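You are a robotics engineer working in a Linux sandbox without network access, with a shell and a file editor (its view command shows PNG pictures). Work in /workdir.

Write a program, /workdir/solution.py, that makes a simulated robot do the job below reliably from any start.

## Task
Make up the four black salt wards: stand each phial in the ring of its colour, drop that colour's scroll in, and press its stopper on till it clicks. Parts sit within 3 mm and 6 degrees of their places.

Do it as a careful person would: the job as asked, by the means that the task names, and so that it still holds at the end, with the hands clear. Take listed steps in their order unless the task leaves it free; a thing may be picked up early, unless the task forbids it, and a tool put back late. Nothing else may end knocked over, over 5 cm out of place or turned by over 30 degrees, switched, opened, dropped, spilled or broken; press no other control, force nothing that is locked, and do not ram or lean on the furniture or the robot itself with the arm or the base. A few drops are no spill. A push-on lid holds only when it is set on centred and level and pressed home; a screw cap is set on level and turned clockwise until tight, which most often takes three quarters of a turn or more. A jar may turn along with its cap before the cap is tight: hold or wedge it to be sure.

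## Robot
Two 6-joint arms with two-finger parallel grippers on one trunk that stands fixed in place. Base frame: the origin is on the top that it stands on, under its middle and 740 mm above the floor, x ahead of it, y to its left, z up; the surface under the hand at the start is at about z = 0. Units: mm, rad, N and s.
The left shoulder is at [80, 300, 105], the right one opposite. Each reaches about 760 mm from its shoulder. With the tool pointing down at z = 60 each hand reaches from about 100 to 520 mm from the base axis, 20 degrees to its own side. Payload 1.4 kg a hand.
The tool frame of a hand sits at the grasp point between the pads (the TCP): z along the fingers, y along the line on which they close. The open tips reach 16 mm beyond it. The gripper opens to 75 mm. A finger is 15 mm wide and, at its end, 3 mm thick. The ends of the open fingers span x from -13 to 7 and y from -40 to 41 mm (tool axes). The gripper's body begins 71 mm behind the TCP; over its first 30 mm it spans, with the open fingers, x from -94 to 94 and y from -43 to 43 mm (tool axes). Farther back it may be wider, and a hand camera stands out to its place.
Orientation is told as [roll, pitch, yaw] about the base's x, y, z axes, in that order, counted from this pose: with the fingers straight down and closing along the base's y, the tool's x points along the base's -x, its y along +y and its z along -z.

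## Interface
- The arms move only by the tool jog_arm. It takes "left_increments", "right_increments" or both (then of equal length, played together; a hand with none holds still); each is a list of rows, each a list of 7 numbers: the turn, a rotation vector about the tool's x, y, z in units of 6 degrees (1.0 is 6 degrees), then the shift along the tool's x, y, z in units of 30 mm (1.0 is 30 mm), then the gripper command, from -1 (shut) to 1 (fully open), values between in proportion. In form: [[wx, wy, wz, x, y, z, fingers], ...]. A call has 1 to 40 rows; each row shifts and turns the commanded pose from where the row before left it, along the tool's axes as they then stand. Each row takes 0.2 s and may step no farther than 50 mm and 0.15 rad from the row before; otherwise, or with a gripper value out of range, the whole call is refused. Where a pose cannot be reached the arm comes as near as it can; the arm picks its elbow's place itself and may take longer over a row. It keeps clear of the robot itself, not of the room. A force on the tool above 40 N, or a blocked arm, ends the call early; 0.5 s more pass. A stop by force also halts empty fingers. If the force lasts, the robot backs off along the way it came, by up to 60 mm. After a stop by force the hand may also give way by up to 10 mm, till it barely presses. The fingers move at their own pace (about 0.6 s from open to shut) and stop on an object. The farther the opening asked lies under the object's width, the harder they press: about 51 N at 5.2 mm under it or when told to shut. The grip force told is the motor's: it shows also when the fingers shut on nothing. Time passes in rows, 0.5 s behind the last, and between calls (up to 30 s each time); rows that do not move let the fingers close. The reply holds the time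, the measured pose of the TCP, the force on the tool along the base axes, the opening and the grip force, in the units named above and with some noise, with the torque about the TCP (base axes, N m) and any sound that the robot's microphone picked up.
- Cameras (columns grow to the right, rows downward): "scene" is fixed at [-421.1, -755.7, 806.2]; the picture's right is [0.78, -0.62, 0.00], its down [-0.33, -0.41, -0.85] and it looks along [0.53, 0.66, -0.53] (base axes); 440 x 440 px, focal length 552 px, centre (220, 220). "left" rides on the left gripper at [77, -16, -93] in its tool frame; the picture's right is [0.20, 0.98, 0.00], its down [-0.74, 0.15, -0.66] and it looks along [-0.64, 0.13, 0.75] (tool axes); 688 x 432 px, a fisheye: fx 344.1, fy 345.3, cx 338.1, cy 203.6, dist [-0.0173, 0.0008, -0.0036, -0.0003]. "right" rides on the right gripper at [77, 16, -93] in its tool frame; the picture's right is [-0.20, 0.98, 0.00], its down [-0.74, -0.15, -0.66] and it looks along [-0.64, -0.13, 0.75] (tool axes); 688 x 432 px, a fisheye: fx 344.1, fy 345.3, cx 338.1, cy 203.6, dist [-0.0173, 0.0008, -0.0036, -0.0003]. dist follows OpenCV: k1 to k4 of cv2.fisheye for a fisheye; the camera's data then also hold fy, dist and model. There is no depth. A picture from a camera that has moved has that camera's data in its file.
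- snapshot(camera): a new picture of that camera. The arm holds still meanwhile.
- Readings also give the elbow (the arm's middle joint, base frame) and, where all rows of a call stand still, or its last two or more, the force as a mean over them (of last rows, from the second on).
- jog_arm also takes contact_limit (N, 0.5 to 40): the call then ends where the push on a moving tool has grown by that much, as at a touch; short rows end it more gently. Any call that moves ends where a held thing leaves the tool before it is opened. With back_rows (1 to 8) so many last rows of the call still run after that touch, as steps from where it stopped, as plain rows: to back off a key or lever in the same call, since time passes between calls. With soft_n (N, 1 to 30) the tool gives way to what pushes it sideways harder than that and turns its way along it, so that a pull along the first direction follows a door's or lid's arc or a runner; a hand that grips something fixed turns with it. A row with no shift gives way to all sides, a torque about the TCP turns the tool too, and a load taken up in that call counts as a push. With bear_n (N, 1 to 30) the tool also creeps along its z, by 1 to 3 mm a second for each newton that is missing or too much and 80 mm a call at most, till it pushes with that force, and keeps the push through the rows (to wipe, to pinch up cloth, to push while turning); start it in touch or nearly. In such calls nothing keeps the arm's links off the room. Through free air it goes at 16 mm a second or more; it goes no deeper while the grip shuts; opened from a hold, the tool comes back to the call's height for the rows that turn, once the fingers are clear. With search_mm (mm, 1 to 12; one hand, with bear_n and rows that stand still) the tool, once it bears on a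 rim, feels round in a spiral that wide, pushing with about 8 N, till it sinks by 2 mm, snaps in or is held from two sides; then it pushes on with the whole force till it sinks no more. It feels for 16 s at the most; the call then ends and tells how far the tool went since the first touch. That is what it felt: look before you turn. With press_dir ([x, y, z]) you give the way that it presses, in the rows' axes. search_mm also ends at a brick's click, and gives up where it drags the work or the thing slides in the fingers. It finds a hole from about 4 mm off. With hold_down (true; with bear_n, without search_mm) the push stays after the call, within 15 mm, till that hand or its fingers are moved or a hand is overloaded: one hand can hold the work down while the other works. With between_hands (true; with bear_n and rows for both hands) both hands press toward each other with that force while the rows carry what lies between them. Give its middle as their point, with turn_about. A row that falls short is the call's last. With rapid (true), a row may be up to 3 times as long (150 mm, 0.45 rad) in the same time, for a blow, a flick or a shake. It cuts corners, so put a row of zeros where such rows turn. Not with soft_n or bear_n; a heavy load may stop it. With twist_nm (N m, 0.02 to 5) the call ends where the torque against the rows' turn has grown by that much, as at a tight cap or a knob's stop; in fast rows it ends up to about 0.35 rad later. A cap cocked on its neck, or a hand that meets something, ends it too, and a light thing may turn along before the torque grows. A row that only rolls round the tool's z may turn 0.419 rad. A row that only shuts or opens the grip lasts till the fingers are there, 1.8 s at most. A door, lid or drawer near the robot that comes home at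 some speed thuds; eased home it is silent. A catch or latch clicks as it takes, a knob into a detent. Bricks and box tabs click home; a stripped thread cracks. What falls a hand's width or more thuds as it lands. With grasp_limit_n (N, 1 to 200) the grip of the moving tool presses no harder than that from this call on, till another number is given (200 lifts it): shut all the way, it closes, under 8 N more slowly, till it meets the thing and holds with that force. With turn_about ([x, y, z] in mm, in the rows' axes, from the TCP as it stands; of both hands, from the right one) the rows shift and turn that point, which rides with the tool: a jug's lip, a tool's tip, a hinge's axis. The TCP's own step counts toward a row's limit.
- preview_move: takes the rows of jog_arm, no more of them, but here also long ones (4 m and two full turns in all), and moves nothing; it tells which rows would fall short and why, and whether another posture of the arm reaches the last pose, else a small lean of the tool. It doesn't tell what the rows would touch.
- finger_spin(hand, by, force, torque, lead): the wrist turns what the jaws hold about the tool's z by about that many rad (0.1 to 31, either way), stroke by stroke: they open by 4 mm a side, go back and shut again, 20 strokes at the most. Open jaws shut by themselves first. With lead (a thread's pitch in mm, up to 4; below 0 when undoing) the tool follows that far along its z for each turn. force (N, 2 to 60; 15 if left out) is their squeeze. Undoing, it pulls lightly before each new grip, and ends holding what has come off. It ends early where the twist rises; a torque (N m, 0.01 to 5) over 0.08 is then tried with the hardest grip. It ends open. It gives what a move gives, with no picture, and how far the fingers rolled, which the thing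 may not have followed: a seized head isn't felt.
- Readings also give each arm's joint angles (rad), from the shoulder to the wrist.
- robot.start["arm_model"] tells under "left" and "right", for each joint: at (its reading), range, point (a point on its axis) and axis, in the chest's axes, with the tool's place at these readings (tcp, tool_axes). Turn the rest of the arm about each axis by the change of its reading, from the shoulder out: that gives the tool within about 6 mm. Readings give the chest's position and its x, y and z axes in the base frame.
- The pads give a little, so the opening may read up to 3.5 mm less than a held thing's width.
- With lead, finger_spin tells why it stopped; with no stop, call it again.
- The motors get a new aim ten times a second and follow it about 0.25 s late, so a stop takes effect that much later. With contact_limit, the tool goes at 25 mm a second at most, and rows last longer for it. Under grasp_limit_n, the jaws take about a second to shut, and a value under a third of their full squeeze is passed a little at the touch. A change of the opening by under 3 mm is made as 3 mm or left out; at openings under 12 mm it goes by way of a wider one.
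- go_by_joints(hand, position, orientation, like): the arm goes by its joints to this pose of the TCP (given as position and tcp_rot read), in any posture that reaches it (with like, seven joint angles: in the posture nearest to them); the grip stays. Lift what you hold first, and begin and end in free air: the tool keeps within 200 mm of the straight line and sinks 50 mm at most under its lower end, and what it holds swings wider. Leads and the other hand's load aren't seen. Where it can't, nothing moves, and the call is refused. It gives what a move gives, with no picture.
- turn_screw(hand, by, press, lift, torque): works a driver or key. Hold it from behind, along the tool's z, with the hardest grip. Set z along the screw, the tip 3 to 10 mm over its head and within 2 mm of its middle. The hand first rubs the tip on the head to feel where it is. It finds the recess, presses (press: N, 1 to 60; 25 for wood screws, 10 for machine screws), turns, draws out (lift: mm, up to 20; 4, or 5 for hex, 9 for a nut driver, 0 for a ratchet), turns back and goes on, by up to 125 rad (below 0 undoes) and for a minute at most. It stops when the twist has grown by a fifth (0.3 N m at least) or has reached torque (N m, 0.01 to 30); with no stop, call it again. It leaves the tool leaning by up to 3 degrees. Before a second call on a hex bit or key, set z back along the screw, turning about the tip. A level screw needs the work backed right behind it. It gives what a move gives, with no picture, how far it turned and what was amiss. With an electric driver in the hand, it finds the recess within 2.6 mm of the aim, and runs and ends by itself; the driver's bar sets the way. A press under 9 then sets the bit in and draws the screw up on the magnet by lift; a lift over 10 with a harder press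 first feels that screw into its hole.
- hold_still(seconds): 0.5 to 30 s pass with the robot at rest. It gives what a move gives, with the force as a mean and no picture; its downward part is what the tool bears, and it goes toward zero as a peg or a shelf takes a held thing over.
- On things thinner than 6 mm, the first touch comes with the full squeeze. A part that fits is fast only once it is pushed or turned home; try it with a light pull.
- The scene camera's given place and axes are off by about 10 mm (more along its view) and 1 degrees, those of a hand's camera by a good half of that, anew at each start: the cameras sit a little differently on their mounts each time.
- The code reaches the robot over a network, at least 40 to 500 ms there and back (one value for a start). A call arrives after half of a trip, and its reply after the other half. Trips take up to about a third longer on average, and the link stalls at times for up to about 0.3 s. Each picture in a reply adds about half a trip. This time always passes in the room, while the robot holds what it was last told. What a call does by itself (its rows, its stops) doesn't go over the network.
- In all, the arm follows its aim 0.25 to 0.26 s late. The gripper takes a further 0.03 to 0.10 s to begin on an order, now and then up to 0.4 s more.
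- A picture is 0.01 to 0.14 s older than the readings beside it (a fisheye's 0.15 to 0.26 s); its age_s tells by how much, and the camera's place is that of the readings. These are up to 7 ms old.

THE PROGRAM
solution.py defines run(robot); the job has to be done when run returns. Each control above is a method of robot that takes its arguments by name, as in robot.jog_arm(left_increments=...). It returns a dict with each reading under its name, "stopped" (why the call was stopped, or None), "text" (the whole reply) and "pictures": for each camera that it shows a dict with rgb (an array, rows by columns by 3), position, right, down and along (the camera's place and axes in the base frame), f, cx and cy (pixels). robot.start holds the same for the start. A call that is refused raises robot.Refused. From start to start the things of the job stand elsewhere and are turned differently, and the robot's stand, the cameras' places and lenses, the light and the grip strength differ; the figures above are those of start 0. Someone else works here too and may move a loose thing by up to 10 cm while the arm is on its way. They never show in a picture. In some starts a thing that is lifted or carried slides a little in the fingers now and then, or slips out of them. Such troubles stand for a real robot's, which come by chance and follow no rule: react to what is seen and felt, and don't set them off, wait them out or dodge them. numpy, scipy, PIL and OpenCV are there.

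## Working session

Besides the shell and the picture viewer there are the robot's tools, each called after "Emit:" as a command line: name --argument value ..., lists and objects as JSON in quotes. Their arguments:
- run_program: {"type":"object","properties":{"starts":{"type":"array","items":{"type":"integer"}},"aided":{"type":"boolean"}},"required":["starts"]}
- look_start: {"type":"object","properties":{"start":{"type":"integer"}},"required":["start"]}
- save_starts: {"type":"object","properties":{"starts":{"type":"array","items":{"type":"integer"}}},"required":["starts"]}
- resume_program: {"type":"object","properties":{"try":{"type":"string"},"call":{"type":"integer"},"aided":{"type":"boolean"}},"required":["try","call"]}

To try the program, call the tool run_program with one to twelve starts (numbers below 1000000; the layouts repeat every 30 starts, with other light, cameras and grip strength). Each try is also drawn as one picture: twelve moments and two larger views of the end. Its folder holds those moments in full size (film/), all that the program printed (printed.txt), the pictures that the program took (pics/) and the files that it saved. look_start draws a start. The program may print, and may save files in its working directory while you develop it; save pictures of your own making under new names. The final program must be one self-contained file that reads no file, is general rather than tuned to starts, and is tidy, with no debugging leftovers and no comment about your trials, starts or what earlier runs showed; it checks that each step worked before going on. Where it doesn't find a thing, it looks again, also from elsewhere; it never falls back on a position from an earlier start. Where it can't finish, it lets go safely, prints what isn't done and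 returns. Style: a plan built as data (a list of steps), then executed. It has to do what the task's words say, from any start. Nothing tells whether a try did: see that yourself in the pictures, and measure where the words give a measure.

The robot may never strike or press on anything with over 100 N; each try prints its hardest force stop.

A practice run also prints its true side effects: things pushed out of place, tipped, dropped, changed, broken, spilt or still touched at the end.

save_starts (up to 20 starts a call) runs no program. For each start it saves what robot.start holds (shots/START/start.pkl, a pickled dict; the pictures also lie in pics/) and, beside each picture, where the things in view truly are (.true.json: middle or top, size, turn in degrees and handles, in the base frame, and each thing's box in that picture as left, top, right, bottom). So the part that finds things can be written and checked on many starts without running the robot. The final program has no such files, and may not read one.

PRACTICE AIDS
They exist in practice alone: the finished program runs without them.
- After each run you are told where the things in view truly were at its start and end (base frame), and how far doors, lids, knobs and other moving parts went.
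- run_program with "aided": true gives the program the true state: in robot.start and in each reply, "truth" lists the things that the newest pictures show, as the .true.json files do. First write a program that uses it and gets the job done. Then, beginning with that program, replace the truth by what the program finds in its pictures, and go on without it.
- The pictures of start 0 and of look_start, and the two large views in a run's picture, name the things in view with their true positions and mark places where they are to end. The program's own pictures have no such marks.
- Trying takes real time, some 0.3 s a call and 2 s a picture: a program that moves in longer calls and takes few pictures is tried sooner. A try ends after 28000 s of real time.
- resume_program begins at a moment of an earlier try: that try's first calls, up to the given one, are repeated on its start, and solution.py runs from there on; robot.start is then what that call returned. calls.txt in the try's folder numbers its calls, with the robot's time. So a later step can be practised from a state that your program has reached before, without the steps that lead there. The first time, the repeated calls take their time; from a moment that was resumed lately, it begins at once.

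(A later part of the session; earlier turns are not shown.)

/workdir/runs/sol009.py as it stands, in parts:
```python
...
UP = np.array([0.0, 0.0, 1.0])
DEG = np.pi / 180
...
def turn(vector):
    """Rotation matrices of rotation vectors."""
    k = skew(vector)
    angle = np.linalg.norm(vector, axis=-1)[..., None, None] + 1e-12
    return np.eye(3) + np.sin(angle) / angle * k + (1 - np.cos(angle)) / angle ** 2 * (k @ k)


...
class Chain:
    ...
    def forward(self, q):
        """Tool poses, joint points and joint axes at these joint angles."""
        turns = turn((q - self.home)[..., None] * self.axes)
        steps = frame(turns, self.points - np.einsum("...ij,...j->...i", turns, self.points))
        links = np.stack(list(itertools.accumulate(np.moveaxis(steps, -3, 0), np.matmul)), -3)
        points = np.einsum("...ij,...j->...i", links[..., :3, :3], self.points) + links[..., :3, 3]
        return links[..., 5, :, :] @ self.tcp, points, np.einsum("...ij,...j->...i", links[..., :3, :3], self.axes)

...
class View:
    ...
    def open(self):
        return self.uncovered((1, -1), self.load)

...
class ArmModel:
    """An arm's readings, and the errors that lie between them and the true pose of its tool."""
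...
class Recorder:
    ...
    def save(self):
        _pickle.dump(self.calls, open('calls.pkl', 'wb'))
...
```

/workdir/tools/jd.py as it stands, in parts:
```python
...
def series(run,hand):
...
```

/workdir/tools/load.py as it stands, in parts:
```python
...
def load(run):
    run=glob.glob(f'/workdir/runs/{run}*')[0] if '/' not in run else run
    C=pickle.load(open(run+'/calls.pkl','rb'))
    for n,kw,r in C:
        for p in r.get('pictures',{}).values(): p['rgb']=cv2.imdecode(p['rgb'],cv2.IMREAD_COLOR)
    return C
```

```bash
cd /workdir && cat src/g_world.py src/h_space.py
```

```text
# ---------------------------------------------------------------- what lies on the table

def postures(kind, tilt):
    """The axes of a part that lies with this tilt."""
    turns = np.arange(0, np.pi if kind == "scroll" else 2 * np.pi, 20 * DEG)
    return np.cos(tilt * DEG) * UP + np.sin(tilt * DEG) * bearing(turns if tilt < 180 else turns[:1])


def on_ray(view, pixel, kind, colour, floor):
    """An upright part on this floor whose colour shows at this pixel; None if that is off the table."""
    ray = view.rays(pixel)
    height = floor + rest_height(kind, UP) + np.mean([h for _, h in PATCHES[kind][0].profile])
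    reach = (height - view.eye[2]) / min(ray[2], -1e-3)
    return Thing.resting(kind, colour, view.eye + reach * ray, floor) if 0 < reach < 520 else None


def support(thing, witnesses):
    """How well a thing's colour matches some pictures, and the thing moved to where they show it."""
    for _ in range(3):
        verdicts = [view.overlap(thing, clear) for view, clear in witnesses]
        shifts = [shift for match, share, shift in verdicts if share > 0.6 and match > 0.05]
        shift = np.median(shifts, 0) if shifts else np.zeros(3)
        if np.linalg.norm(shift) < 0.7:
            break
        thing = thing.carried(frame(position=shift))
    return sum(match * share for match, share, _ in verdicts) / (sum(share for _, share, _ in verdicts) + 0.1), thing


def sharpness(thing, witnesses):
    """How much of a thing's outline these pictures show as edges."""
    shares = np.array([view.overlap(thing, clear)[1] for view, clear in witnesses])
    sightings = [view.measure(thing, clear, (4, 2.5, 2), (2, 2, 2, 0.08, 0.08)) for view, clear in witnesses]
    return shares @ [sighting.quality if sighting else 0 for sighting in sightings] / (shares.sum() + 0.1)


def distinct(guesses, count):
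    """The best guesses, each (score, thing, ...), that differ in their place."""
    kept = []
    for guess in sorted(guesses, key=lambda guess: -guess[0]):
        if all(np.linalg.norm(guess[1].centre - other[1].centre) > 8 for other in kept):
            kept.append(guess)
    return kept[:count]


class World:
    """The parts' poses, kept up to date from every picture."""

    def __init__(self, arms):
        self.arms = arms
        self.things, self.boxes, self.leaflet = {}, {}, None
        self.views, self.sightings = [], []

    @property
    def left_limit(self):
        """How far to the left the room is known to be free."""
        board = self.boxes.get("phial board")
        return max(self.arms[0].chain.base[1] + 110, board.pose[1, 3] + board.size[1] / 2 + 100 if board else 0)

    def others(self, thing):
        return [other for other in self.things.values() if other.key != thing.key] + list(self.boxes.values())

    def floor_at(self, place, margin=0):
        """The height of what lies under a place, with the boxes grown by the margin."""
        return max([0] + [box.size[2] for box in self.boxes.values() if box.footprint(place) < margin])

    def floor_for(self, kind, place, margin=0):
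        """The height at which a part stands there; phials stand in sockets."""
        floor = self.floor_at(place, margin)
        if kind == "phial" and floor == HOLDER[2]:
            return HOLDER_SEAT
        return BOARD_SEAT if kind == "phial" and floor == BOARD_TOP else floor

    def fit_holder(self):
        """The holder, from the rings on its top."""
        rings = np.array([thing.centre for thing in self.things.values() if thing.kind == "ring"])
        if len(rings) == len(COLOURS):
            x, y, _ = np.linalg.svd(rings - rings.mean(0))[2][0]
            self.boxes["holder"] = Box(frame(turn(np.arctan2(y, x) * UP), rings.mean(0) * [1, 1, 0.5]), HOLDER)

    def rough_sightings(self, view):
        """Upright parts that one picture shows by their shape alone, before the arms are calibrated."""
        clear = view.open
        for colour in COLOURS:
            for pixel, area in view.blobs(colour):
                guesses = []
                for kind in BODIES:
                    floor = np.mean(FLOORS[kind])
                    thing = on_ray(view, pixel, kind, colour, floor)
                    if thing is None or view.overlap(thing, clear)[1] < 0.9 or (kind != "ring" and view.on_paper(pixel, area)):
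                        continue
                    scale = np.sqrt(view.render(thing, PATCHES[kind][0])[1].sum() / area)
                    if 0.85 < scale < 1.25:
                        thing.state = np.r_[view.eye + (thing.centre - view.eye) * scale, UP]
                        thing.state[:3] += view.overlap(thing, clear)[2]
                        guesses.append((view.overlap(thing, clear)[0], thing))
                score, thing = max(guesses, key=lambda guess: guess[0], default=(0, None))
                sighting = view.measure(thing, clear, (4, 3, 2), (8, 8, 8, 0.06, 0.06)) if score > 0.7 else None
                if sighting:
                    yield sighting

    def calibrate(self):
        """A first fit of the arms' errors, from parts that several pictures agree on."""
        for view in self.views:
            view.place()
        rough, agreed = [s for view in self.views for s in self.rough_sightings(view)], []
        for kind, colour in itertools.product(BODIES, COLOURS):
            same = [s for s in rough if (s.thing.kind, s.thing.colour) == (kind, colour)]
            groups = [[t for t in same if np.linalg.norm(t.thing.centre - s.thing.centre) < 45] for s in same]
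            group = max(groups, key=len, default=[])
            if len(group) > 1:
                thing = Thing.resting(kind, colour, np.median([s.thing.centre for s in group], 0), np.mean(FLOORS[kind]))
                thing.spread[2] += np.ptp(FLOORS[kind])
                agreed += [replace(s, thing=thing) for s in group]
        for tolerance in (60, 20, 8, 4) if agreed else ():
            adjust(self.arms, agreed, 2, tolerance)
        for view in self.views:
            view.place()
        return agreed  # DBG

    def seeds(self, kind, colour, views):
        """Upright guesses for the part at each patch of its colour that nothing else accounts for."""
        known = [thing for thing in self.things.values() if thing.colour == colour]
        for view in views:
            taken = [np.float32(view.pixels(thing.silhouette(view.eye))) for thing in known]
            for (pixel, area), floor in itertools.product(view.blobs(colour), FLOORS[kind]):
                thing = on_ray(view, pixel, kind, colour, floor)
                if thing is None or any(cv2.pointPolygonTest(shape, pixel, False) > 0 for shape in taken):
                    continue
                if kind != "ring" and all(floor != self.floor_for(kind, thing.centre, margin) for margin in (-20, 20)):
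                    continue
                printed = self.leaflet and self.leaflet.distance(np.linspace(view.eye, thing.centre, 40)).min() < -12
                if not printed and 0.1 < area / max(view.render(thing, PATCHES[kind][0])[1].sum(), 1) < 1.7:
                    yield thing

    def find(self, kind, colour, views, tilted):
        """The pose of a part that fits these pictures best, and how well it fits."""
        guesses, tried = [], []
        for seed in self.seeds(kind, colour, views):
            if all(np.linalg.norm(seed.centre - place) > 6 for place in tried):
                tried.append(seed.centre)
                facing = [view for view in views if sample(view.open, view.pixels(seed.centre))]
                facing.sort(key=lambda view: np.linalg.norm(view.eye - seed.centre))
                witnesses = [(view, view.clear(seed, self.others(seed))) for view in facing[:6]]
                guesses.append((*support(seed, witnesses), witnesses))
        finalists = upright = distinct(guesses, 4)
        for tilt in TILTS[kind] if tilted else ():
            guesses = [(*support(Thing.resting(kind, colour, seed.centre, seed.floor, axis), witnesses), witnesses)
                       for _, seed, witnesses in upright for axis in postures(kind, tilt)]
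            finalists = finalists + distinct(guesses, 2)
        verdicts = [((match + sharpness(thing, witnesses)) / 2, thing) for match, thing, witnesses in finalists if match > 0.3]
        return max(verdicts, key=lambda verdict: verdict[0], default=(0, None))

    def search(self, views, wanted):
        """Enter those of the wanted parts that these pictures show, the plainest first."""
        for tilted, enough in ((False, 0.78), (True, 0.45)):
            for colour in COLOURS:
                while missing := [kind for kind in BODIES if (kind, colour) in wanted - self.things.keys()]:
                    guesses = [self.find(kind, colour, views, tilted) for kind in missing]
                    score, thing = max(guesses, key=lambda guess: guess[0])
                    if score < enough:
                        break
                    self.things[thing.key] = thing
                    thing.score = score  # DBG
                    log("   found", thing, round(score, 2), thing.state.round(2))  # DBG

    def sight(self, view, thing):
        """The thing as this picture shows it, if it is about where it should be."""
        if np.linalg.norm(thing.centre - view.eye) > 450 or not view.overlap(thing, view.open)[1]:
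            return None
        clear = view.clear(thing, self.others(thing))
        match, moved = support(thing, [(view, clear)])
        for guess in (thing, moved) if match > 0.2 else ():
            sighting = view.measure(guess, clear, (5, 3, 2))
            if sighting:
                return replace(sighting, thing=thing)
        return None

    def refit(self):
        """Measure every part anew in every picture so far."""
        sightings = [self.sight(view, thing) for view in self.views for thing in self.things.values()]
        self.sightings = [sighting for sighting in sightings if sighting]
        adjust(self.arms, self.sightings, 3)

    def observe(self, view):
        """Take in a new picture; returns the keys of the parts that it confirms."""
        self.views.append(view)
        fresh = [sighting for thing in self.things.values() if (sighting := self.sight(view, thing))]
        self.sightings += fresh
        adjust(self.arms, self.sightings)
        for sighting in fresh:
            if sighting.misfit > 9:
                log("   renew", sighting.thing, round(sighting.misfit, 1))  # DBG
                old = sighting.thing
                sighting.thing = self.things[old.key] = Thing(*old.key, old.centre, old.axis, np.maximum(old.spread, SHIFTED))
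                adjust(self.arms, self.sightings, 3, 30)
        log("   view", len(self.views) - 1, " ".join(f"{s.thing.colour[0]}{s.thing.kind[:2]}:{s.misfit:.0f}" for s in fresh), (view.slack / DEG).round(2))  # DBG
        return {sighting.thing.key for sighting in fresh}
# ---------------------------------------------------------------- free space

@dataclass
class Box:
    pose: np.ndarray
    size: np.ndarray
    colour = None

    def distance(self, points):
        beyond = abs((points - self.pose[:3, 3]) @ self.pose[:3, :3]) - self.size / 2
        return np.linalg.norm(np.maximum(beyond, 0), axis=-1) + np.minimum(beyond.max(-1), 0)

    def footprint(self, points):
        """The level distance from the box, below zero over it."""
        return Box(self.pose, self.size + 1e4 * UP).distance(points)

    def hides(self, thing, eye):
        beside = self.footprint(thing.centre) > 0 and thing.floor < self.size[2] - 5
        return beside and self.distance(np.linspace(eye, thing.centre * [1, 1, 0], 60)).min() < 5

    def silhouette(self, _):
        corners = np.array([[1, 1, 1], [1, -1, 1], [-1, -1, 1], [-1, 1, 1], [1, 1, 1]]) * self.size / 2
        return subdivide(apply(self.pose, corners), [30] * 4)[:, 0]


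@dataclass
class Rod:
    centre: np.ndarray
    axis: np.ndarray
    radius: float
    length: float

    @classmethod
    def round(cls, thing):
        radii, heights = np.transpose(BODIES[thing.kind])
        return cls(thing.centre + thing.axis * (heights.min() + heights.max()) / 2, thing.axis, radii.max(), np.ptp(heights))

    def distance(self, points):
        offset = points - self.centre
        along = offset @ self.axis
        out = np.sqrt(np.maximum((offset ** 2).sum(-1) - along ** 2, 0)) - self.radius
        over = abs(along) - self.length / 2
        return np.hypot(np.maximum(out, 0), np.maximum(over, 0)) + np.minimum(np.maximum(out, over), 0)

    def balls(self):
        reach = max(self.length / 2 - 0.6 * self.radius, 0)
        heights = np.linspace(-reach, reach, int(2 * reach / self.radius) + 2)
        return np.array([[*(self.centre + height * self.axis), self.radius] for height in heights])


TRUNK = Rod(400 * UP, UP, 55, 800)


def hand_balls(width):
    """Balls (x, y, z, radius) that fill the gripper and its camera, in the tool frame."""
    balls = []
    for z, radius in ((14.6, 1.5), (10.5, 2), (5.5, 2.4), (-0.5, 2.9), (-8, 3.6), (-17, 5), (-29, 7.5), (-44, 11)):
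        near, far = 6.3 - radius, -5.4 - 0.9 * (15.6 - z) + 1.3 * radius
        for x in np.linspace(near, far, int((near - far) / max(2 * radius, 6)) + 2):
            balls += [[x, side * (width / 2 + radius), z, radius] for side in (1, -1)]
    reach = max(30, width / 2 + 12)
    balls += [[x, y, -57, 17] for x in (-80, -56, -32, -8) for y in (-reach, 0, reach)]
    balls += [[-44, 0, -95, 36], [-44, 0, -135, 40], [10, 0, -130, 14], [38, 0, -122, 14], [80, 12, -98, 21], [80, -12, -98, 21]]
    return np.array(balls)


def arm_balls(arm, q, width, load=None):
    """The middles and radii of balls that fill an arm and its load, for an array of joint angles."""
    balls = hand_balls(width) if load is None else np.vstack([hand_balls(width), Rod.round(load).balls()])
    joints = arm.chain.forward(q)[1]
    links = [joints[:, k] + share * (joints[:, k + 1] - joints[:, k]) for k in (1, 2) for share in (0.25, 0.5, 0.75, 1)]
    links = np.stack(links + [joints[:, 4], joints[:, 5]], 1)
    return np.hstack([apply(arm.true_tool(q, 0), balls[:, :3]), links]), np.r_[balls[:, 3], np.full(links.shape[1], 50)]


def mosaic(views, height):
    """A grid on a level plane, and its colours as the logarithms of red over green and of green over blue."""
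    grid = np.stack(np.meshgrid(np.arange(60, 720, 3.0), np.arange(-750, 690, 3.0), [height], indexing="ij"), -1)[:, :, 0]
    layers = []
    for view in views:
        pixels = np.float32(view.pixels(grid))
        level = np.log(cv2.remap(view.image, pixels, None, cv2.INTER_LINEAR) + np.float32(6))
        unseen = (sample(view.open, pixels) == 0) | (np.linalg.norm(grid - view.eye, axis=-1) > 560)
        layers.append(np.where(unseen[..., None], np.nan, level[..., :2] - level[..., 1:]))
    layers = np.sort(layers, 0)
    middle = np.maximum(np.isfinite(layers).sum(0, keepdims=True) - 1, 0) // 2
    return grid, *np.moveaxis(np.take_along_axis(layers, middle, 0)[0], -1, 0)


def best_fit(layer, grid, template, yaws):
    """Where a template, a function of the offset from its middle, fits a map best, and how well."""
    steps = np.arange(-75, 76) * (grid[1, 0, 0] - grid[0, 0, 0])
    offsets = np.stack(np.meshgrid(steps, steps, [0], indexing="ij"), -1)[:, :, 0]
    fits = []
    for yaw in yaws:
        kernel = np.float32(template(offsets @ turn(yaw * UP)))
        match = cv2.filter2D(np.float32(layer), -1, kernel / kernel[kernel > 0].sum(), borderType=cv2.BORDER_CONSTANT)
        fits.append((match.max(), frame(turn(yaw * UP), grid.reshape(-1, 3)[match.argmax()])))
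    return max(fits, key=lambda fit: fit[0])


def border(distance):
    return np.clip(-distance / 2, -1, 1) * (abs(distance) < 10)


def find_boards(views):
    """The pale boards on the brown table, as far as the pictures show them."""
    grid, redness, yellowness = mosaic(views, BOARD_TOP)
    pale = np.nan_to_num(np.clip((np.nanmedian(redness[yellowness > 0.25]) - redness) / 0.12, 0, 1)) * (yellowness > 0.17)
    found = {}
    for name, size in BOARDS.items():
        score, pose = best_fit(pale, grid, lambda p: border(Box(np.eye(4), size).footprint(p)), np.arange(0, 180, 1.5) * DEG)
        if score > 0.3:
            found[name] = Box(shifted(pose, -UP * size[2] / 2), size)
            pale *= found[name].distance(grid) > 6
    return found


def find_leaflet(views, boxes):
    """The leaflet's sloping front, by the line where the table gives way to paper."""
    grid, redness, yellowness = mosaic(views, 0)
    paper = np.nan_to_num(np.clip((0.22 - yellowness) / 0.06, -1, 1))
    for box in boxes:
        paper *= box.distance(grid) > 15

    def front(p):
        return (border(-p[..., 0]) + 0.15 * (abs(p[..., 0] - 45) < 45)) * (abs(p[..., 1]) < LEAFLET[1] / 2)

    score, pose = best_fit(paper, grid, front, np.arange(-30, 30) * DEG)
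    middle = frame(turn([0, LEAFLET_LEAN, 0])) @ frame(position=LEAFLET * [0.5, 0, 0.5])
    return Box(pose @ middle, LEAFLET) if score > 0.3 else None
```

```bash
cd /workdir && cat src/i_arm.py src/j_plan.py src/k_job.py src/z_run.py
```

```text
# ---------------------------------------------------------------- moving an arm

class Setback(Exception):
    """Something did not go as planned."""


class Arm(ArmModel):
    """Moves an arm to true poses, in spite of its joints' friction."""

    FRICTION = np.array([0.22, 0.4, 0.33, 0.2, 0.25, 0.25]) * DEG
    STILL = 0.05 * DEG

    def __init__(self, robot, hand):
        super().__init__(hand, robot.start)
        self.robot, self.command, self.opening = robot, self.reading, self.width
        self.lead, self.bias, self.slack = np.zeros((3, 6))

    @property
    def tool(self):
        return self.true_tool(self.q, self.ways, self.slack)

    def send(self, poses, **options):
        """Command these poses of the tool, one a row."""
        rows = []
        for pose in poses:
            step, self.command = np.linalg.inv(self.command) @ pose, pose
            rows.append(np.r_[rotvec(step[:3, :3]) / (6 * DEG), step[:3, 3] / 30, min(self.opening / 37.5 - 1, 1)].tolist())
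        for first in range(0, len(rows), 40):
            reply = self.robot.jog_arm(**{f"{self.hand}_increments": rows[first:first + 40]}, **options)
            self.note(reply)
            if reply["stopped"]:
                log("   STOPPED", reply["text"][:500])  # DBG
                self.command, self.lead, self.bias = self.reading, np.zeros(6), np.zeros(6)
                break
        return reply

    def follow(self, path, **options):
        """Move through these joint readings, leading each joint by what its friction holds back."""
        commands, anchor = [], self.q
        for q in [*path, path[-1]]:
            moved = abs(q - anchor) > self.STILL
            self.lead, anchor = np.where(moved, np.sign(q - anchor), self.lead), np.where(moved, q, anchor)
            commands.append(q + self.bias + self.lead * self.FRICTION)
        reply = self.send(self.chain.forward(np.array(commands))[0], **options)
        if reply["stopped"]:
            raise Setback(f"the {self.hand} arm was stopped: {reply['stopped']}")
        self.bias = np.clip(commands[-1] - self.q - self.lead * self.FRICTION, -0.8 * DEG, 0.8 * DEG)

    def move(self, pose, pace=10, **options):
        """Move the tool straight to a true pose, by so many mm a row."""
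        start = self.tool
        shift, twist = pose[:3, 3] - start[:3, 3], rotvec(pose[:3, :3] @ start[:3, :3].T)
        shares = np.linspace(0, 1, int(max(np.linalg.norm(shift) / pace, np.linalg.norm(twist) / 0.06)) + 2)[1:, None]
        path = self.joints_for(frame(turn(shares * twist) @ start[:3, :3], start[:3, 3] + shares * shift), self.ways, self.slack)
        if self.chain.slack(path).min() < 0:
            raise Setback(f"a move is beyond the {self.hand} arm's reach")
        ways = np.where(abs(path - self.q) > self.STILL, np.sign(path - self.q), self.ways)
        self.follow(path - self.errors[2] * (ways - self.ways), **options)

    def miss(self, pose):
        """How far the lower end of the load, or else the tool, is from where this pose has it."""
        point = self.load.centre - self.load.axis * rest_height(self.load.kind, UP) if self.load else np.zeros(3)
        return apply(self.tool, point) - apply(pose, point)

    def settle(self, pose, tolerance=0.5):
        """Move to a true pose, and correct what remains."""
        for _ in range(6):
            if np.linalg.norm(self.miss(pose) * [1, 1, 0.5]) < tolerance:
                break
            self.move(pose)
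            log("      miss", self.miss(pose).round(1), (self.bias / DEG).round(2))  # DBG

    def grip(self, opening, force=200):
        self.opening = opening
        return self.send([self.command], grasp_limit_n=force)

    def snapshot(self):
        return View(self.robot.snapshot(camera=self.hand)["pictures"][self.hand], self)

    def polar(self, azimuth, radius, height, lean, spin=0):
        """The joint angles for a tool pose given round this arm's waist, in mm and degrees."""
        place = self.chain.base + radius * bearing(azimuth * DEG) + height * UP
        return self.chain.inverse(frame(attitude((azimuth + spin) * DEG, lean * DEG), place)[None])[0]

    def joint_line(self, corners):
        """Rows of joint angles along straight lines between these."""
        path = []
        for start, end in itertools.pairwise(corners):
            tools = self.chain.forward(np.linspace(start, end, 9))[0]
            length = np.linalg.norm(np.diff(tools[:, :3, 3], axis=0), axis=1).max() * 8
            angle = np.linalg.norm(rotvec(tools[1:, :3, :3] @ np.swapaxes(tools[:-1, :3, :3], 1, 2)), axis=1).max() * 8
            path += list(np.linspace(start, end, int(max(length / 28, angle / 0.1, abs(end - start).max() / 0.1)) + 2)[1:])
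# ---------------------------------------------------------------- choosing grasps and ways

@dataclass
class Grip:
    """How a kind of part is held: where along its axis, how hard, and how far it is lifted and backed off from."""
    height: float
    force: float
    rise: float


GRIPS = {"phial": Grip(25, 30, 50), "scroll": Grip(14, 12, 35), "stopper": Grip(0.5, 200, 35)}
LEANS, HEADINGS = np.arange(-180, 180, 5) * DEG, np.arange(0, 360, 12) * DEG
DETOURS = [(25, 0), (60, 0), (100, 0), (25, 40), (60, 50), (100, 70), (70, 120), (130, 130), (0, 80)]
HOP_COST = 5.0


def diameter(kind):
    return 2 * max(radius for radius, _ in BODIES[kind])


def open_width(kind):
    return diameter(kind) + 18


def backed(poses, by):
    return poses @ frame(position=-by * UP)


def grasp_poses(thing, axes):
    """Tool poses with these axes that hold the thing, with the fingertips off its floor."""
    poses = frame(axes, thing.centre + GRIPS[thing.kind].height * thing.axis - axes @ PAD)
    tips = np.array(list(itertools.product(FINGER_OUTLINE[1:3, 0], np.array([-0.5, 0.5]) * open_width(thing.kind), [16])))
    poses[..., 2, 3] += np.maximum(thing.floor + 2.5 - apply(poses, tips)[..., 2].min(-1), 0)
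    return poses


def holding_poses(load, target, axes):
    """Tool poses, as near to these axes as may be, that bring the load to the target."""
    axes = align(axes @ load.axis, target.axis) @ axes
    return frame(axes, target.centre - axes @ load.centre)


@dataclass
class Hop:
    """One pick and place: the arm, its grasp, where the part is to go and whether that is its goal."""
    arm: Arm
    thing: Thing
    grasp: np.ndarray
    target: Thing
    final: bool
    cost: float


class Planner:
    def __init__(self, world):
        self.world = world

    def clearances(self, arm, q, width, ignored=(), load=None):
        """For each row of joint angles, the least room round the arm; the fingertips may come nearer to floors."""
        world = self.world
        middles, radii = arm_balls(arm, q, width, load)
        floors = np.min([middles[..., 2], *(box.distance(middles) for box in world.boxes.values())], 0)
        room = [np.where(radii < 4, 4 * floors - 3 * radii, floors)]
        room += [Rod.round(thing).distance(middles) for thing in world.things.values()
                 if thing.kind != "ring" and thing.key not in ignored]
        room += [world.leaflet.distance(middles) + 3] if world.leaflet else []
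        room += [world.left_limit - middles[..., 1] + 15, TRUNK.distance(middles)]
        other = world.arms[1 - world.arms.index(arm)]
        centres, sizes = arm_balls(other, other.q[None], other.width)
        bulk = cKDTree(np.vstack([centres[0, sizes > 15], other.tool[None, :3, 3]]))
        room += [bulk.query(middles, distance_upper_bound=150)[0] - 60]
        return (np.min(room, 0) - radii).min(-1)

    def rate(self, arm, poses, thing, ignored):
        """The cost of taking or leaving the thing with each of these tool poses; infinite where that won't do."""
        rise, flat = GRIPS[thing.kind].rise, poses.reshape(-1, 4, 4)
        costs = np.full(len(flat), np.inf)
        rows = np.flatnonzero((flat[:, 2, 2] < -0.15) & (abs(flat[:, 2, 1]) < 0.4))
        q = np.array([arm.joints_for(p) for p in (flat[rows], backed(flat[rows], rise), shifted(flat[rows], 0.8 * rise * UP))])
        slack = arm.chain.slack(q).min(0)
        rows, q, slack = rows[slack > 3 * DEG], q[:, slack > 3 * DEG], slack[slack > 3 * DEG]
        if len(rows):
            room = np.min([self.clearances(arm, part, open_width(thing.kind), ignored) for part in q[:2]], 0)
            lean = np.arctan2(-flat[rows, 2, 0], -flat[rows, 2, 2])
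            cost = ((lean - 20 * DEG) / (18 * DEG)) ** 2 + (np.maximum(14 - room, 0) / 6) ** 2
            cost += (np.maximum(12 * DEG - slack, 0) / (7 * DEG)) ** 2 + (flat[rows, 2, 1] / 0.2) ** 2
            cost += (((q[0] - arm.ready)[:, 4:] / [50 * DEG, 110 * DEG]) ** 2).sum(1)
            costs[rows] = np.where(room > 0, cost, np.inf)
        return costs.reshape(poses.shape[:-2])

    def station(self, thing, ignored):
        """For each arm and lean to the thing's axis, the cost of its best grasp; also those grasps."""
        poses = grasp_poses(thing, attitude(HEADINGS[None], LEANS[:, None], thing.axis))
        costs = np.array([self.rate(arm, poses, thing, ignored) for arm in self.world.arms])
        return costs.min(2), poses[np.arange(len(LEANS)), costs.argmin(2)]

    def free_spots(self, thing, count):
        """Well spread, roomy places between the boards' middles, or on a board, to set a part down."""
        world = self.world
        ys = [box.pose[1, 3] for box in world.boxes.values()]
        spots = np.array(list(itertools.product(np.arange(200, 480, 15.0), np.arange(min(ys) - 60, max(ys) - 60, 15.0), [0])))
        room = [np.linalg.norm((spots - other.centre)[:, :2], axis=1) - 15 for other in world.things.values() if other.key != thing.key]
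        room += [1.5 * abs(box.footprint(spots)) if name == "stopper board" else box.footprint(spots) for name, box in world.boxes.items()]
        room = np.min(room + ([world.leaflet.distance(spots) - 40] if world.leaflet else []), 0)
        chosen = []
        while len(chosen) < count and room.max() > 28:
            chosen.append(spots[room.argmax()])
            room[np.linalg.norm(spots - chosen[-1], axis=1) < 90] = 0
        return [spot + world.floor_at(spot) * UP for spot in chosen]

    def first_hop(self, thing, goal, ignored):
        """The first of the hops that bring a part to its goal most easily, by way of free spots if need be."""
        departure, grasps = self.station(thing, [thing.key])
        onward = [(self.station(goal, [thing.key, *ignored])[0], goal, None)]
        if (departure + onward[0][0]).min() > HOP_COST + 1:
            axes = [UP] if thing.axis[2] > 0.3 else [UP, *bearing(np.arange(0, 360, 60) * DEG)]
            stops = [Thing.resting(*thing.key, spot, spot[2], axis) for spot in self.free_spots(thing, 5) for axis in axes]
            stations = [self.station(stop, [thing.key]) for stop in stops]
            tips = range(-3, 4) if thing.kind == "stopper" else [0]
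            for _ in range(2):
                best = np.min([costs for costs, *_ in onward], 0)
                onward = onward[:1] + [(np.roll(costs, tip, 1) + 0.15 * tip ** 2 + (costs + best).min() + HOP_COST, stop, np.roll(poses, tip, 1))
                                       for stop, (costs, poses) in zip(stops, stations) for tip in tips]
        totals = departure + np.array([costs for costs, *_ in onward])
        choice, hand, lean = np.unravel_index(totals.argmin(), totals.shape)
        _, target, poses = onward[choice]
        grasp = grasps[hand, lean]
        if choice:
            target = Thing.resting(*thing.key, target.centre, target.floor, poses[hand, lean, :3, :3] @ grasp[:3, :3].T @ thing.axis)
        log("   hop", thing, HANDS[hand], "lean", round(LEANS[lean] / DEG), "cost", totals.min().round(1), "direct", (departure + onward[0][0]).min().round(1), "to", target.state.round(1))  # DBG
        return Hop(self.world.arms[hand], thing, grasp, target, choice == 0, totals.min())

    def placing(self, arm, target, ignored):
        """The best tool pose that brings the arm's load to the target."""
        pose = holding_poses(arm.load, target, arm.tool[:3, :3])
        axes = turn(HEADINGS[:, None] / 2 * [[[1]], [[-1]]] * target.axis).reshape(-1, 3, 3) @ pose[:3, :3]
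        poses = frame(axes, target.centre - axes @ arm.load.centre)
        costs = self.rate(arm, poses, target, ignored)
        if not np.isfinite(costs.min()):
            raise Setback(f"there is no room to put the {target}")
        return poses[costs.argmin()]

    def route(self, arm, goal):
        """Rows of joint angles that lead to the goal with the most room, by way of raised poses."""
        def detours(q):
            pose = arm.chain.forward(q)[0]
            inward = -bearing(arm.chain.azimuth(pose[:3, 3]))
            vias = arm.chain.inverse(np.array([shifted(pose, up * UP + pull * inward) for up, pull in DETOURS]))
            return [q, *vias[arm.chain.slack(vias) > 2 * DEG]]

        width = max(arm.width, arm.opening)
        wanted = min(22, *self.clearances(arm, np.array([arm.q, goal]), width, load=arm.load) + 6)
        options = [np.array([arm.q, first, second, goal]) for first in detours(arm.q) for second in detours(goal)]
        options.sort(key=lambda corners: np.linalg.norm(np.diff(arm.chain.forward(corners)[0][:, :3, 3], axis=0), axis=1).sum())
        best = -np.inf, None
        for corners in options:
            path = arm.joint_line(corners)
            fine = np.vstack([path, (path[1:] + path[:-1]) / 2])
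            near_ends = np.exp(-np.linalg.norm(arm.chain.forward(fine)[0][:, None, :3, 3] - arm.chain.forward(corners[::3])[0][:, :3, 3], axis=2).min(1) / 25)
            room = (self.clearances(arm, fine, width, load=arm.load) + 12 * near_ends).min()
            if arm.load and arm.load.kind == "phial":
                room = min(room, 25 + (20 - np.arccos(arm.true_tool(path, 0)[:, 2, :3] @ arm.load.axis).max() / DEG))
            best = max(best, (room, path), key=lambda option: option[0])
            if room > wanted:
                break
        log("   route room", round(best[0], 1), "rows", len(best[1]))  # DBG
        if best[0] < 2:
            raise Setback(f"the {arm.hand} arm finds no free way")
        return best[1]
# ---------------------------------------------------------------- the job

# Tool poses round each arm's waist: azimuth, radius, height, lean and spin.
SURVEY = {
    "right": [(0, 320, 160, 10, 0), (-35, 320, 160, 10, 0), (-65, 170, 150, 0, -10), (-25, 150, 150, 0, 0),
              (15, 150, 150, 0, 0), (50, 150, 150, 0, 10), (75, 170, 150, 0, -45), (55, 320, 160, 10, 0),
              (25, 330, 160, 10, 40), (25, 340, 130, 0, -20), (-5, 340, 160, 10, 0), (0, 300, 170, 30, 0),
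              (-30, 220, 170, 10, 0)],
    "left": [(0, 338, 170, 12, 0), (-5, 300, 170, 10, 35), (-8, 200, 160, 0, 45), (-15, 190, 160, 0, -10),
             (-50, 190, 160, 0, 0), (-70, 190, 160, 0, 40), (-55, 300, 170, 10, 0), (-30, 320, 170, 10, -40),
             (-25, 300, 180, 30, 0), (-10, 260, 170, 10, 40)],
}
PARKED = {"left": (0, 150, 230, 25, 0), "right": (-45, 150, 230, 25, 0)}
ENTRY = {"phial": HOLDER[2] - HOLDER_SEAT, "scroll": 14, "stopper": 8}


class Job:
    def __init__(self, robot):
        self.arms = [Arm(robot, hand) for hand in HANDS]
        self.world = World(self.arms)
        self.planner = Planner(self.world)

    # Moving and looking

    def park(self, arm):
        q = arm.polar(*PARKED[arm.hand])
        if abs(arm.q - q).max() > 5 * DEG:
            arm.follow(self.planner.route(arm, q))

    def travel(self, arm, pose):
        self.park(self.arms[1 - self.arms.index(arm)])
        arm.slack = np.zeros(6)
        arm.follow(self.planner.route(arm, arm.joints_for(pose[None])[0]))

    def look(self, arm):
        """Take a picture and take in what it shows; returns the keys of the parts that it confirms."""
        view = arm.snapshot()
        if arm.load:
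            arm.load = view.load = view.find_load()
            if not arm.load:
                raise Setback("the part is no longer in the hand")
        seen = self.world.observe(view)
        arm.slack = view.slack
        return seen

    def survey(self):
        world = self.world
        for arm in reversed(self.arms):
            views = []
            for pose in SURVEY[arm.hand]:
                arm.follow(arm.joint_line([arm.q, arm.polar(*pose)]))
                views.append(arm.snapshot())
            arm.follow(arm.joint_line([arm.q, arm.polar(*PARKED[arm.hand])]))
            found = arm.find_fingers(views)
            log("fingers", found, (arm.mount - arm.told_mount)[:3, 3].round(1))  # DBG
            world.views += views
        world.calibrate()
        world.boxes = find_boards(world.views)
        world.leaflet = find_leaflet(world.views, world.boxes.values())
        world.search(world.views, set(itertools.product(BODIES, COLOURS)))
        world.fit_holder()
        world.refit()
        world.refit()
        world.fit_holder()

    # Handling a part

    def goal(self, kind, colour):
        """Where a part is to be let go, and the key of what takes it."""
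        anchor = self.world.things["ring" if kind == "phial" else "phial", colour]
        mouth = anchor.centre + anchor.axis * BODIES[anchor.kind][-1][1]
        return Thing(kind, colour, mouth + anchor.axis * (rest_height(kind, UP) - ENTRY[kind]), anchor.axis), anchor.key

    def pick(self, hop):
        arm, grip, world = hop.arm, GRIPS[hop.thing.kind], self.world
        arm.opening = open_width(hop.thing.kind)
        self.travel(arm, backed(hop.grasp, grip.rise))
        if hop.thing.key not in self.look(arm):
            raise Setback(f"the {hop.thing} is not where it was")
        thing = world.things[hop.thing.key]
        thing = Thing(*thing.key, thing.centre, thing.axis * np.sign(thing.axis @ hop.thing.axis))
        grasp = grasp_poses(thing, align(hop.thing.axis, thing.axis) @ hop.grasp[:3, :3])
        log("   grasp shift", (grasp - hop.grasp)[:3, 3].round(1), "at", grasp[:3, 3].round(1))  # DBG
        arm.settle(backed(grasp, 0.4 * grip.rise), 1.5)
        arm.settle(grasp, 0.7)
        reply = arm.grip(0, grip.force)
        log("   gripped", arm.width, reply[f"{arm.hand}_grip_force"], arm.miss(grasp).round(1))  # DBG
        if not -5 < arm.width - diameter(thing.kind) < 2:
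            raise Setback(f"the fingers missed the {thing}")
        load = thing.carried(np.linalg.inv(arm.tool))
        arm.load = Thing(*thing.key, load.centre * [1, 0, 1], unit(load.axis * [1, 0, 1]))
        del world.things[thing.key]
        arm.move(shifted(arm.tool, 0.8 * grip.rise * UP))
        self.look(arm)

    def release(self, arm):
        """Let the load go and back away from it; returns where it was left."""
        left, arm.load = arm.load.carried(arm.tool), None
        arm.grip(open_width(left.kind))
        arm.move(backed(arm.tool, GRIPS[left.kind].rise))
        return left

    def set_down(self, arm, target):
        pose = self.planner.placing(arm, target, [])
        self.travel(arm, shifted(pose, 0.8 * GRIPS[target.kind].rise * UP))
        self.look(arm)
        arm.settle(holding_poses(arm.load, target, pose[:3, :3]), 1)
        self.release(arm)
        self.look(arm)
        self.world.search(self.world.views[-1:], {target.key})

    def line_up(self, arm):
        """Carry the load over the opening that takes it, and centre it there by sight; returns the pose for its goal."""
        kind, colour = arm.load.key
        target, anchor = self.goal(kind, colour)
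        pose = self.planner.placing(arm, target, [anchor])
        self.travel(arm, shifted(pose, 0.8 * GRIPS[kind].rise * UP))
        seen = set()
        for gap in (8, 3):
            seen |= self.look(arm)
            pose = holding_poses(arm.load, self.goal(kind, colour)[0], pose[:3, :3])
            log("   line up", arm.miss(pose).round(1), "lean", round(np.arccos(-pose[2, 2]) / DEG), self.goal(kind, colour)[0].state.round(2))  # DBG
            arm.settle(shifted(pose, (ENTRY[kind] + gap) * UP))
        if anchor not in seen:
            raise Setback(f"the {colour} {anchor[0]} is not where it was")
        return pose

    def fetch(self, kind, colour):
        """Take a part in a hand that can bring it to its goal."""
        for _ in range(4):
            target, anchor = self.goal(kind, colour)
            thing = self.world.things[kind, colour]
            ends = (1, -1) if kind == "scroll" and not thing.upright else (1,)
            hops = [self.planner.first_hop(Thing(kind, colour, thing.centre, end * thing.axis), target, [anchor]) for end in ends]
            hop = min(hops, key=lambda hop: hop.cost)
            if not np.isfinite(hop.cost):
                raise Setback(f"no grasp brings the {thing} to its place")
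            self.pick(hop)
            if hop.final:
                return hop.arm
            self.set_down(hop.arm, hop.target)
        raise Setback(f"the {colour} {kind} won't come to lie well")

    # The steps

    def stand(self, colour):
        arm = self.fetch("phial", colour)
        pose = self.line_up(arm)
        for gap in (18, 8, 3, 0, -3):
            arm.move(shifted(pose, gap * UP))
            log("   down", gap, arm.miss(pose).round(1), (arm.bias / DEG).round(2), arm.reply[f"{arm.hand}_contact_force"])  # DBG
        left = self.release(arm)
        self.world.things[left.key] = Thing(*left.key, self.goal(*left.key)[0].centre, UP, [1, 1, 3, 0.02, 0.02, 0.01])
        log("   stands", left.key in self.look(arm), self.world.things[left.key].state.round(2), left.state.round(2))  # DBG

    def drop(self, colour):
        arm = self.fetch("scroll", colour)
        pose = self.line_up(arm)
        arm.move(pose)
        log("   down", arm.miss(pose).round(1), (arm.bias / DEG).round(2))  # DBG
        self.release(arm)
        self.look(arm)

    def press(self, colour):
        arm = self.fetch("stopper", colour)
        pose = self.line_up(arm)
        arm.move(shifted(pose, 3 * UP))
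        log("   down", arm.miss(pose).round(1), (arm.bias / DEG).round(2))  # DBG
        for force in (10, 28):
            reply = arm.send([arm.command] * 8, bear_n=force, press_dir=(-arm.tool[2, :3]).tolist())
            log("   bear", force, arm.miss(pose).round(1), reply["text"])  # DBG
        self.look(arm)
        arm.send([arm.command])
        log("   after", arm.miss(pose).round(1), (arm.reading - arm.command)[:3, 3].round(1), arm.reply[f"{arm.hand}_contact_force"])  # DBG
        left = self.release(arm)
        log("   released", (arm.reading - arm.command)[:3, 3].round(1), (arm.bias / DEG).round(2))  # DBG
        self.world.things[left.key] = Thing(*left.key, left.centre, left.axis, [2, 2, 3, 0.05, 0.05, 0.01])
        log("   pressed", left.key in self.look(arm), self.world.things[left.key].state.round(2), left.state.round(2))  # DBG
def run(robot):
    robot = Recorder(robot)  # DBG
    job = Job(robot)
    try:
        job.survey()
        for action in (job.stand, job.drop, job.press):
            for colour in COLOURS:
                log(action.__name__, colour, len(robot.calls))  # DBG
                action(colour)
        for arm in job.arms:
            job.park(arm)
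    except Exception:
        import traceback
        log(traceback.format_exc())
    finally:
        robot.save()
```

```bash
cd /workdir && cat > tools/t20.py <<'E'
import pickle,numpy as np,sys
np.set_printoptions(precision=2,suppress=True,linewidth=160)
for r in ('010_start3','010_start2'):
    out=pickle.load(open(f'runs/{r}/out.pkl','rb'))
    print(r)
    for name in ('plain','lead','kick','dither1','dither2','ramp','shake'):
        o=[x for x in out if x[0]==name]
        e=np.degrees(np.array([x[4]-x[2] for x in o]))  # n,3,6
        d=np.array([x[3] for x in o])
        print(f'{name:8s} mean',e[:,0].mean(0),'sd',e[:,0].std(0),'corr dir',(( e[:,0]-e[:,0].mean(0))*d).mean(0),'late',np.abs(e[:,2]-e[:,0]).max(0))
E
python3 tools/t20.py
```

```text
010_start3
plain    mean [ 0.07 -0.19 -0.05  0.05 -0.06 -0.04] sd [0.07 0.21 0.3  0.2  0.06 0.15] corr dir [-0.01 -0.16 -0.14 -0.06 -0.05 -0.11] late [0.06 0.05 0.12 0.07 0.01 0.02]
lead     mean [-0.04 -0.04  0.07 -0.03 -0.09 -0.08] sd [0.08 0.16 0.21 0.2  0.12 0.15] corr dir [-0.02 -0.1   0.11  0.12  0.06  0.04] late [0.01 0.03 0.06 0.04 0.   0.01]
kick     mean [-0.05  0.03  0.09 -0.   -0.03 -0.04] sd [0.1  0.15 0.27 0.22 0.17 0.2 ] corr dir [0.07 0.1  0.2  0.06 0.1  0.15] late [0.03 0.07 0.09 0.08 0.03 0.08]
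dither1  mean [-0.01 -0.01  0.16  0.01 -0.05 -0.02] sd [0.08 0.04 0.12 0.11 0.13 0.08] corr dir [ 0.03  0.02 -0.04  0.    0.05 -0.02] late [0.07 0.15 0.24 0.21 0.14 0.08]
dither2  mean [ 0.01 -0.06  0.19 -0.05 -0.04  0.02] sd [0.07 0.18 0.23 0.22 0.14 0.09] corr dir [ 0.03  0.09 -0.07 -0.09 -0.09 -0.05] late [0.07 0.05 0.06 0.05 0.03 0.09]
ramp     mean [-0.21 -0.66 -0.17  0.07 -0.25 -0.25] sd [0.06 0.18 0.23 0.14 0.12 0.11] corr dir [ 0. -0.  0.  0.  0.  0.] late [0.02 0.15 0.24 0.21 0.02 0.06]
shake    mean [ 0.01  0.08 -0.28  0.28 -0.04 -0.12] sd [0.05 0.16 0.28 0.24 0.15 0.11] corr dir [-0.01 -0.09 -0.12 -0.08 -0.12 -0.06] late [0.08 0.15 0.25 0.21 0.14 0.06]
010_start2
plain    mean [ 0.05 -0.35 -0.09  0.13 -0.1  -0.04] sd [0.07 0.26 0.45 0.24 0.12 0.16] corr dir [-0.04 -0.09 -0.27 -0.09 -0.06 -0.15] late [0.07 0.14 0.21 0.19 0.04 0.11]
lead     mean [ 0.01  0.05 -0.1   0.09  0.01  0.03] sd [0.07 0.16 0.28 0.17 0.11 0.09] corr dir [-0.03 -0.11  0.05  0.06  0.01 -0.04] late [0.02 0.07 0.13 0.11 0.04 0.11]
kick     mean [-0.04  0.1  -0.04  0.04 -0.09 -0.01] sd [0.09 0.23 0.33 0.16 0.22 0.18] corr dir [ 0.06  0.17 -0.01  0.07  0.18  0.14] late [0.08 0.11 0.11 0.12 0.13 0.07]
dither1  mean [-0.02  0.2  -0.08  0.07 -0.05  0.01] sd [0.07 0.16 0.3  0.23 0.11 0.09] corr dir [ 0.01  0.05 -0.04 -0.02  0.07  0.01] late [0.08 0.02 0.08 0.06 0.01 0.03]
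dither2  mean [ 0.    0.14 -0.02  0.08 -0.03  0.04] sd [0.07 0.26 0.4  0.27 0.08 0.1 ] corr dir [ 0.05  0.08 -0.09  0.01  0.02 -0.05] late [0.07 0.09 0.13 0.05 0.13 0.04]
ramp     mean [-0.15 -0.4  -0.32  0.2  -0.19 -0.13] sd [0.05 0.23 0.47 0.35 0.1  0.12] corr dir [ 0.  0. -0.  0.  0. -0.] late [0.04 0.07 0.12 0.11 0.05 0.07]
shake    mean [ 0.07  0.13 -0.36  0.23  0.04  0.01] sd [0.06 0.2  0.17 0.24 0.14 0.11] corr dir [-0.    0.04 -0.05  0.03 -0.08 -0.05] late [0.09 0.14 0.22 0.19 0.13 0.08]
```

```bash
cd /workdir && cat tools/S.py tools/load.py tools/rec.py tools/build.py tools/ed.py tools/jd.py && cat >> tools/t20.py <<'E'
import sys; sys.path.insert(0,'tools')
from S import *
for r,s in (('010_start3',3),('010_start2',2)):
    st=pickle.load(open(f'shots/{s}/start.pkl','rb'))
    a=ArmModel('left',st)
    out=pickle.load(open(f'runs/{r}/out.pkl','rb'))
    print(r)
    for name in ('plain','lead','kick','dither1','dither2','ramp','shake'):
        o=[x for x in out if x[0]==name]
        E=[]
        for x in o:
            P=a.chain.forward(x[4])[0][:,:3,3]; T=a.chain.forward(x[2])[0][:3,3]
            E.append((P-T)@turn(-40*DEG*UP))
        E=np.array(E)
        print(f'{name:8s} mean',E[:,0].mean(0),'sd',E[:,0].std(0),' late mean',E[:,2].mean(0),'sd',E[:,2].std(0),'late move',np.abs(E[:,2]-E[:,0]).max(0))
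E
python3 tools/t20.py | tail -16
```

```text
# from S import *  -> everything in src/
import glob as _g,sys as _s,sys
_s.path.insert(0,'/workdir/tools')
VERBOSE=[0]
def log(*a):
    if VERBOSE[0]: print(*a)
for _f in sorted(_g.glob('/workdir/src/[a-y]_*.py')): exec(compile(open(_f).read(),_f,'exec'))
from load import load
from sheet import sheet
from truth import truth
np.set_printoptions(precision=2,suppress=True,linewidth=200)
RUNS=['007_start%d'%s for s in (94,95,101,102,103,107,108,116)]
import pickle,cv2,glob
def load(run):
    run=glob.glob(f'/workdir/runs/{run}*')[0] if '/' not in run else run
    C=pickle.load(open(run+'/calls.pkl','rb'))
    for n,kw,r in C:
        for p in r.get('pictures',{}).values(): p['rgb']=cv2.imdecode(p['rgb'],cv2.IMREAD_COLOR)
    return C
import pickle as _pickle, time as _time
np.set_printoptions(precision=2, suppress=True, linewidth=200)
class Recorder:
    def __init__(self, robot):
        self._r = robot; self.start = robot.start; self.Refused = robot.Refused
        self.calls = [('start', {}, self._slim(robot.start))]
    def _slim(self, r):
        r = dict(r)
        r['pictures'] = {c: {**p, 'rgb': cv2.imencode('.png', p['rgb'])[1]} for c, p in r.get('pictures', {}).items()}
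        return r
    def __getattr__(self, name):
        f = getattr(self._r, name)
        def call(**kw):
            r = f(**kw); self.calls.append((name, kw, self._slim(r))); return r
        return call
    def save(self):
        _pickle.dump(self.calls, open('calls.pkl', 'wb'))
def log(*a):
    with open('log.txt', 'a') as f: print(*a, file=f)
import glob,sys,re
final='--final' in sys.argv; args=[a for a in sys.argv[1:] if a!='--final']
parts=[open(f).read().rstrip('\n') for f in sorted(glob.glob('/workdir/src/[a-z]_*.py'))]
extra=[open(f).read().rstrip('\n') for f in args]
src='\n\n\n'.join(parts+extra)+'\n'
if final: src=''.join(l for l in src.splitlines(True) if not l.rstrip().endswith('# DBG'))
compile(src,'solution.py','exec')
open('/workdir/solution.py','w').write(src)
print(src.count('\n'),'lines')
def rep(f,a,b,n=1):
    f='/workdir/src/'+f if '/' not in f else f
    s=open(f).read(); assert s.count(a)>=1,('not found',f,a[:60]); assert n==0 or s.count(a)==n,('count',s.count(a),a[:60]); open(f,'w').write(s.replace(a,b))
def between(f,a,b,new):
    f='/workdir/src/'+f; s=open(f).read(); i=s.index(a); j=s.index(b,i+1) if b else len(s); open(f,'w').write(s[:i]+new+s[j:])
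from S import *
def series(run,hand):
    C=load(run); a=ArmModel(hand,C[0][2]); cmd=a.reading; out=[]
    for i,(n,kw,r) in enumerate(C[1:],1):
        if n=='snapshot': continue
        rows=kw.get(hand+'_increments'); a.note(r)
        for w in rows or []: cmd=cmd@frame(turn(np.array(w[:3])*6*DEG),np.array(w[3:6])*30)
        if r['stopped'] and rows: cmd=a.reading
        out.append((i,len(rows or []),r['t'],a.chain.inverse(cmd[None])[0]/DEG,a.q/DEG,kw))
    return out
if __name__=='__main__':
    o=series(sys.argv[1],sys.argv[2])
    for p,c in zip(o,o[1:]):
        if int(sys.argv[3])<=c[0]<=int(sys.argv[4]): print(c[0],c[1],'%.1f'%(c[2]-p[2]),' | '.join('%6.2f %6.2f %5.2f'%(c[3][j]-p[3][j],c[4][j]-p[4][j],c[3][j]-c[4][j]) for j in range(6)))
010_start3
plain    mean [-0.18 -0.7   1.62] sd [0.7  0.57 2.26]  late mean [-0.16 -0.66  1.66] sd [0.71 0.57 2.23] late move [0.11 0.49 0.2 ]
lead     mean [-0.13  0.12 -0.04] sd [0.52 0.69 1.21]  late mean [-0.13  0.13 -0.05] sd [0.53 0.7  1.21] late move [0.06 0.08 0.1 ]
kick     mean [-0.25  0.3  -0.67] sd [0.71 0.71 1.24]  late mean [-0.24  0.25 -0.7 ] sd [0.71 0.66 1.24] late move [0.05 0.28 0.2 ]
dither1  mean [-0.54 -0.08 -0.72] sd [0.57 0.41 0.4 ]  late mean [-0.54 -0.   -0.74] sd [0.57 0.34 0.41] late move [0.04 0.5  0.2 ]
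dither2  mean [-0.46 -0.19 -0.47] sd [0.61 0.44 0.81]  late mean [-0.46 -0.18 -0.46] sd [0.62 0.27 0.89] late move [0.13 0.56 0.2 ]
ramp     mean [-0.29  1.08  5.65] sd [0.47 0.29 0.77]  late mean [-0.3   1.09  5.65] sd [0.47 0.29 0.78] late move [0.08 0.14 0.1 ]
shake    mean [-0.23 -0.13  0.58] sd [0.65 0.27 1.52]  late mean [-0.26 -0.08  0.55] sd [0.63 0.37 1.48] late move [0.13 0.64 0.2 ]
010_start2
plain    mean [-0.53 -0.65  2.94] sd [1.19 0.55 2.17]  late mean [-0.54 -0.6   2.94] sd [1.19 0.62 2.16] late move [0.08 0.5  0.1 ]
lead     mean [-0.02 -0.1   0.07] sd [0.88 0.66 1.81]  late mean [-0.01 -0.08  0.05] sd [0.87 0.64 1.8 ] late move [0.08 0.14 0.1 ]
kick     mean [ 0.03  0.07 -0.59] sd [0.82 0.43 1.57]  late mean [ 0.02  0.13 -0.55] sd [0.81 0.34 1.65] late move [0.09 0.58 0.3 ]
dither1  mean [ 0.13  0.02 -1.1 ] sd [0.48 0.5  1.39]  late mean [ 0.12 -0.13 -1.04] sd [0.47 0.43 1.37] late move [0.08 0.64 0.2 ]
dither2  mean [-0.17 -0.14 -0.95] sd [0.89 0.6  1.2 ]  late mean [-0.2  -0.21 -0.96] sd [0.91 0.43 1.19] late move [0.29 0.9  0.1 ]
ramp     mean [-0.18  0.7   4.39] sd [0.5  0.25 0.89]  late mean [-0.18  0.7   4.4 ] sd [0.51 0.3  0.88] late move [0.05 0.36 0.1 ]
shake    mean [ 0.29 -0.46  0.66] sd [0.93 0.56 1.14]  late mean [ 0.28 -0.38  0.66] sd [0.92 0.55 1.06] late move [0.06 0.64 0.2 ]
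```

```bash
cd /workdir && cat > tools/t21.py <<'E'
from jd import *
from PIL import Image, ImageDraw
W=260
im=Image.new('RGB',(6*W,3*W),'white'); d=ImageDraw.Draw(im)
for row,run in enumerate(('009_start20','009_start2','009_start3')):
  for hand,col in (('left','red'),('right','blue')):
    o=series(run,hand)
    for p,c in zip(o,o[1:]):
        if not c[1] or c[1]>4: continue
        for j in range(6):
            x=c[3][j]-p[4][j]; y=c[3][j]-c[4][j]
            X=j*W+W/2+np.clip(x,-2.5,2.5)*50; Y=row*W+W/2-np.clip(y,-1.25,1.25)*100
            d.ellipse([X-1.5,Y-1.5,X+1.5,Y+1.5],fill=col)
  for j in range(6):
    d.rectangle([j*W,row*W,j*W+W,row*W+W],outline='black'); d.line([j*W,row*W+W/2,j*W+W,row*W+W/2],fill='gray'); d.line([j*W+W/2,row*W,j*W+W/2,row*W+W],fill='gray')
    d.line([j*W+W/2-50,row*W+W/2+100,j*W+W/2+50,row*W+W/2-100],fill='green')
im.save('v/a.png')
E
cd tools && python3 t21.py 2>&1 | tail -3; ls ../v/a.png v/a.png 2>/dev/null; cd .. && PYTHONPATH=tools python3 tools/t21.py
```

```text
    fp = builtins.open(filename, "w+b")
FileNotFoundError: [Errno 2] No such file or directory: 'v/a.png'
../v/a.pngTraceback (most recent call last):
  File "/workdir/tools/t21.py", line 1, in <module>
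    from jd import *
  File "/workdir/tools/jd.py", line 1, in <module>
    from S import *
  File "/workdir/tools/S.py", line 7, in <module>
    for _f in sorted(_g.glob('/workdir/src/[a-y]_*.py')): exec(compile(open(_f).read(),_f,'exec'))
                                                          ~~~~^^^^^^^^^^^^^^^^^^^^^^^^^^^^^^^^^^^^
  File "/workdir/src/a_head.py", line 10, in <module>
    import cv2
ModuleNotFoundError: No module named 'cv2'
```

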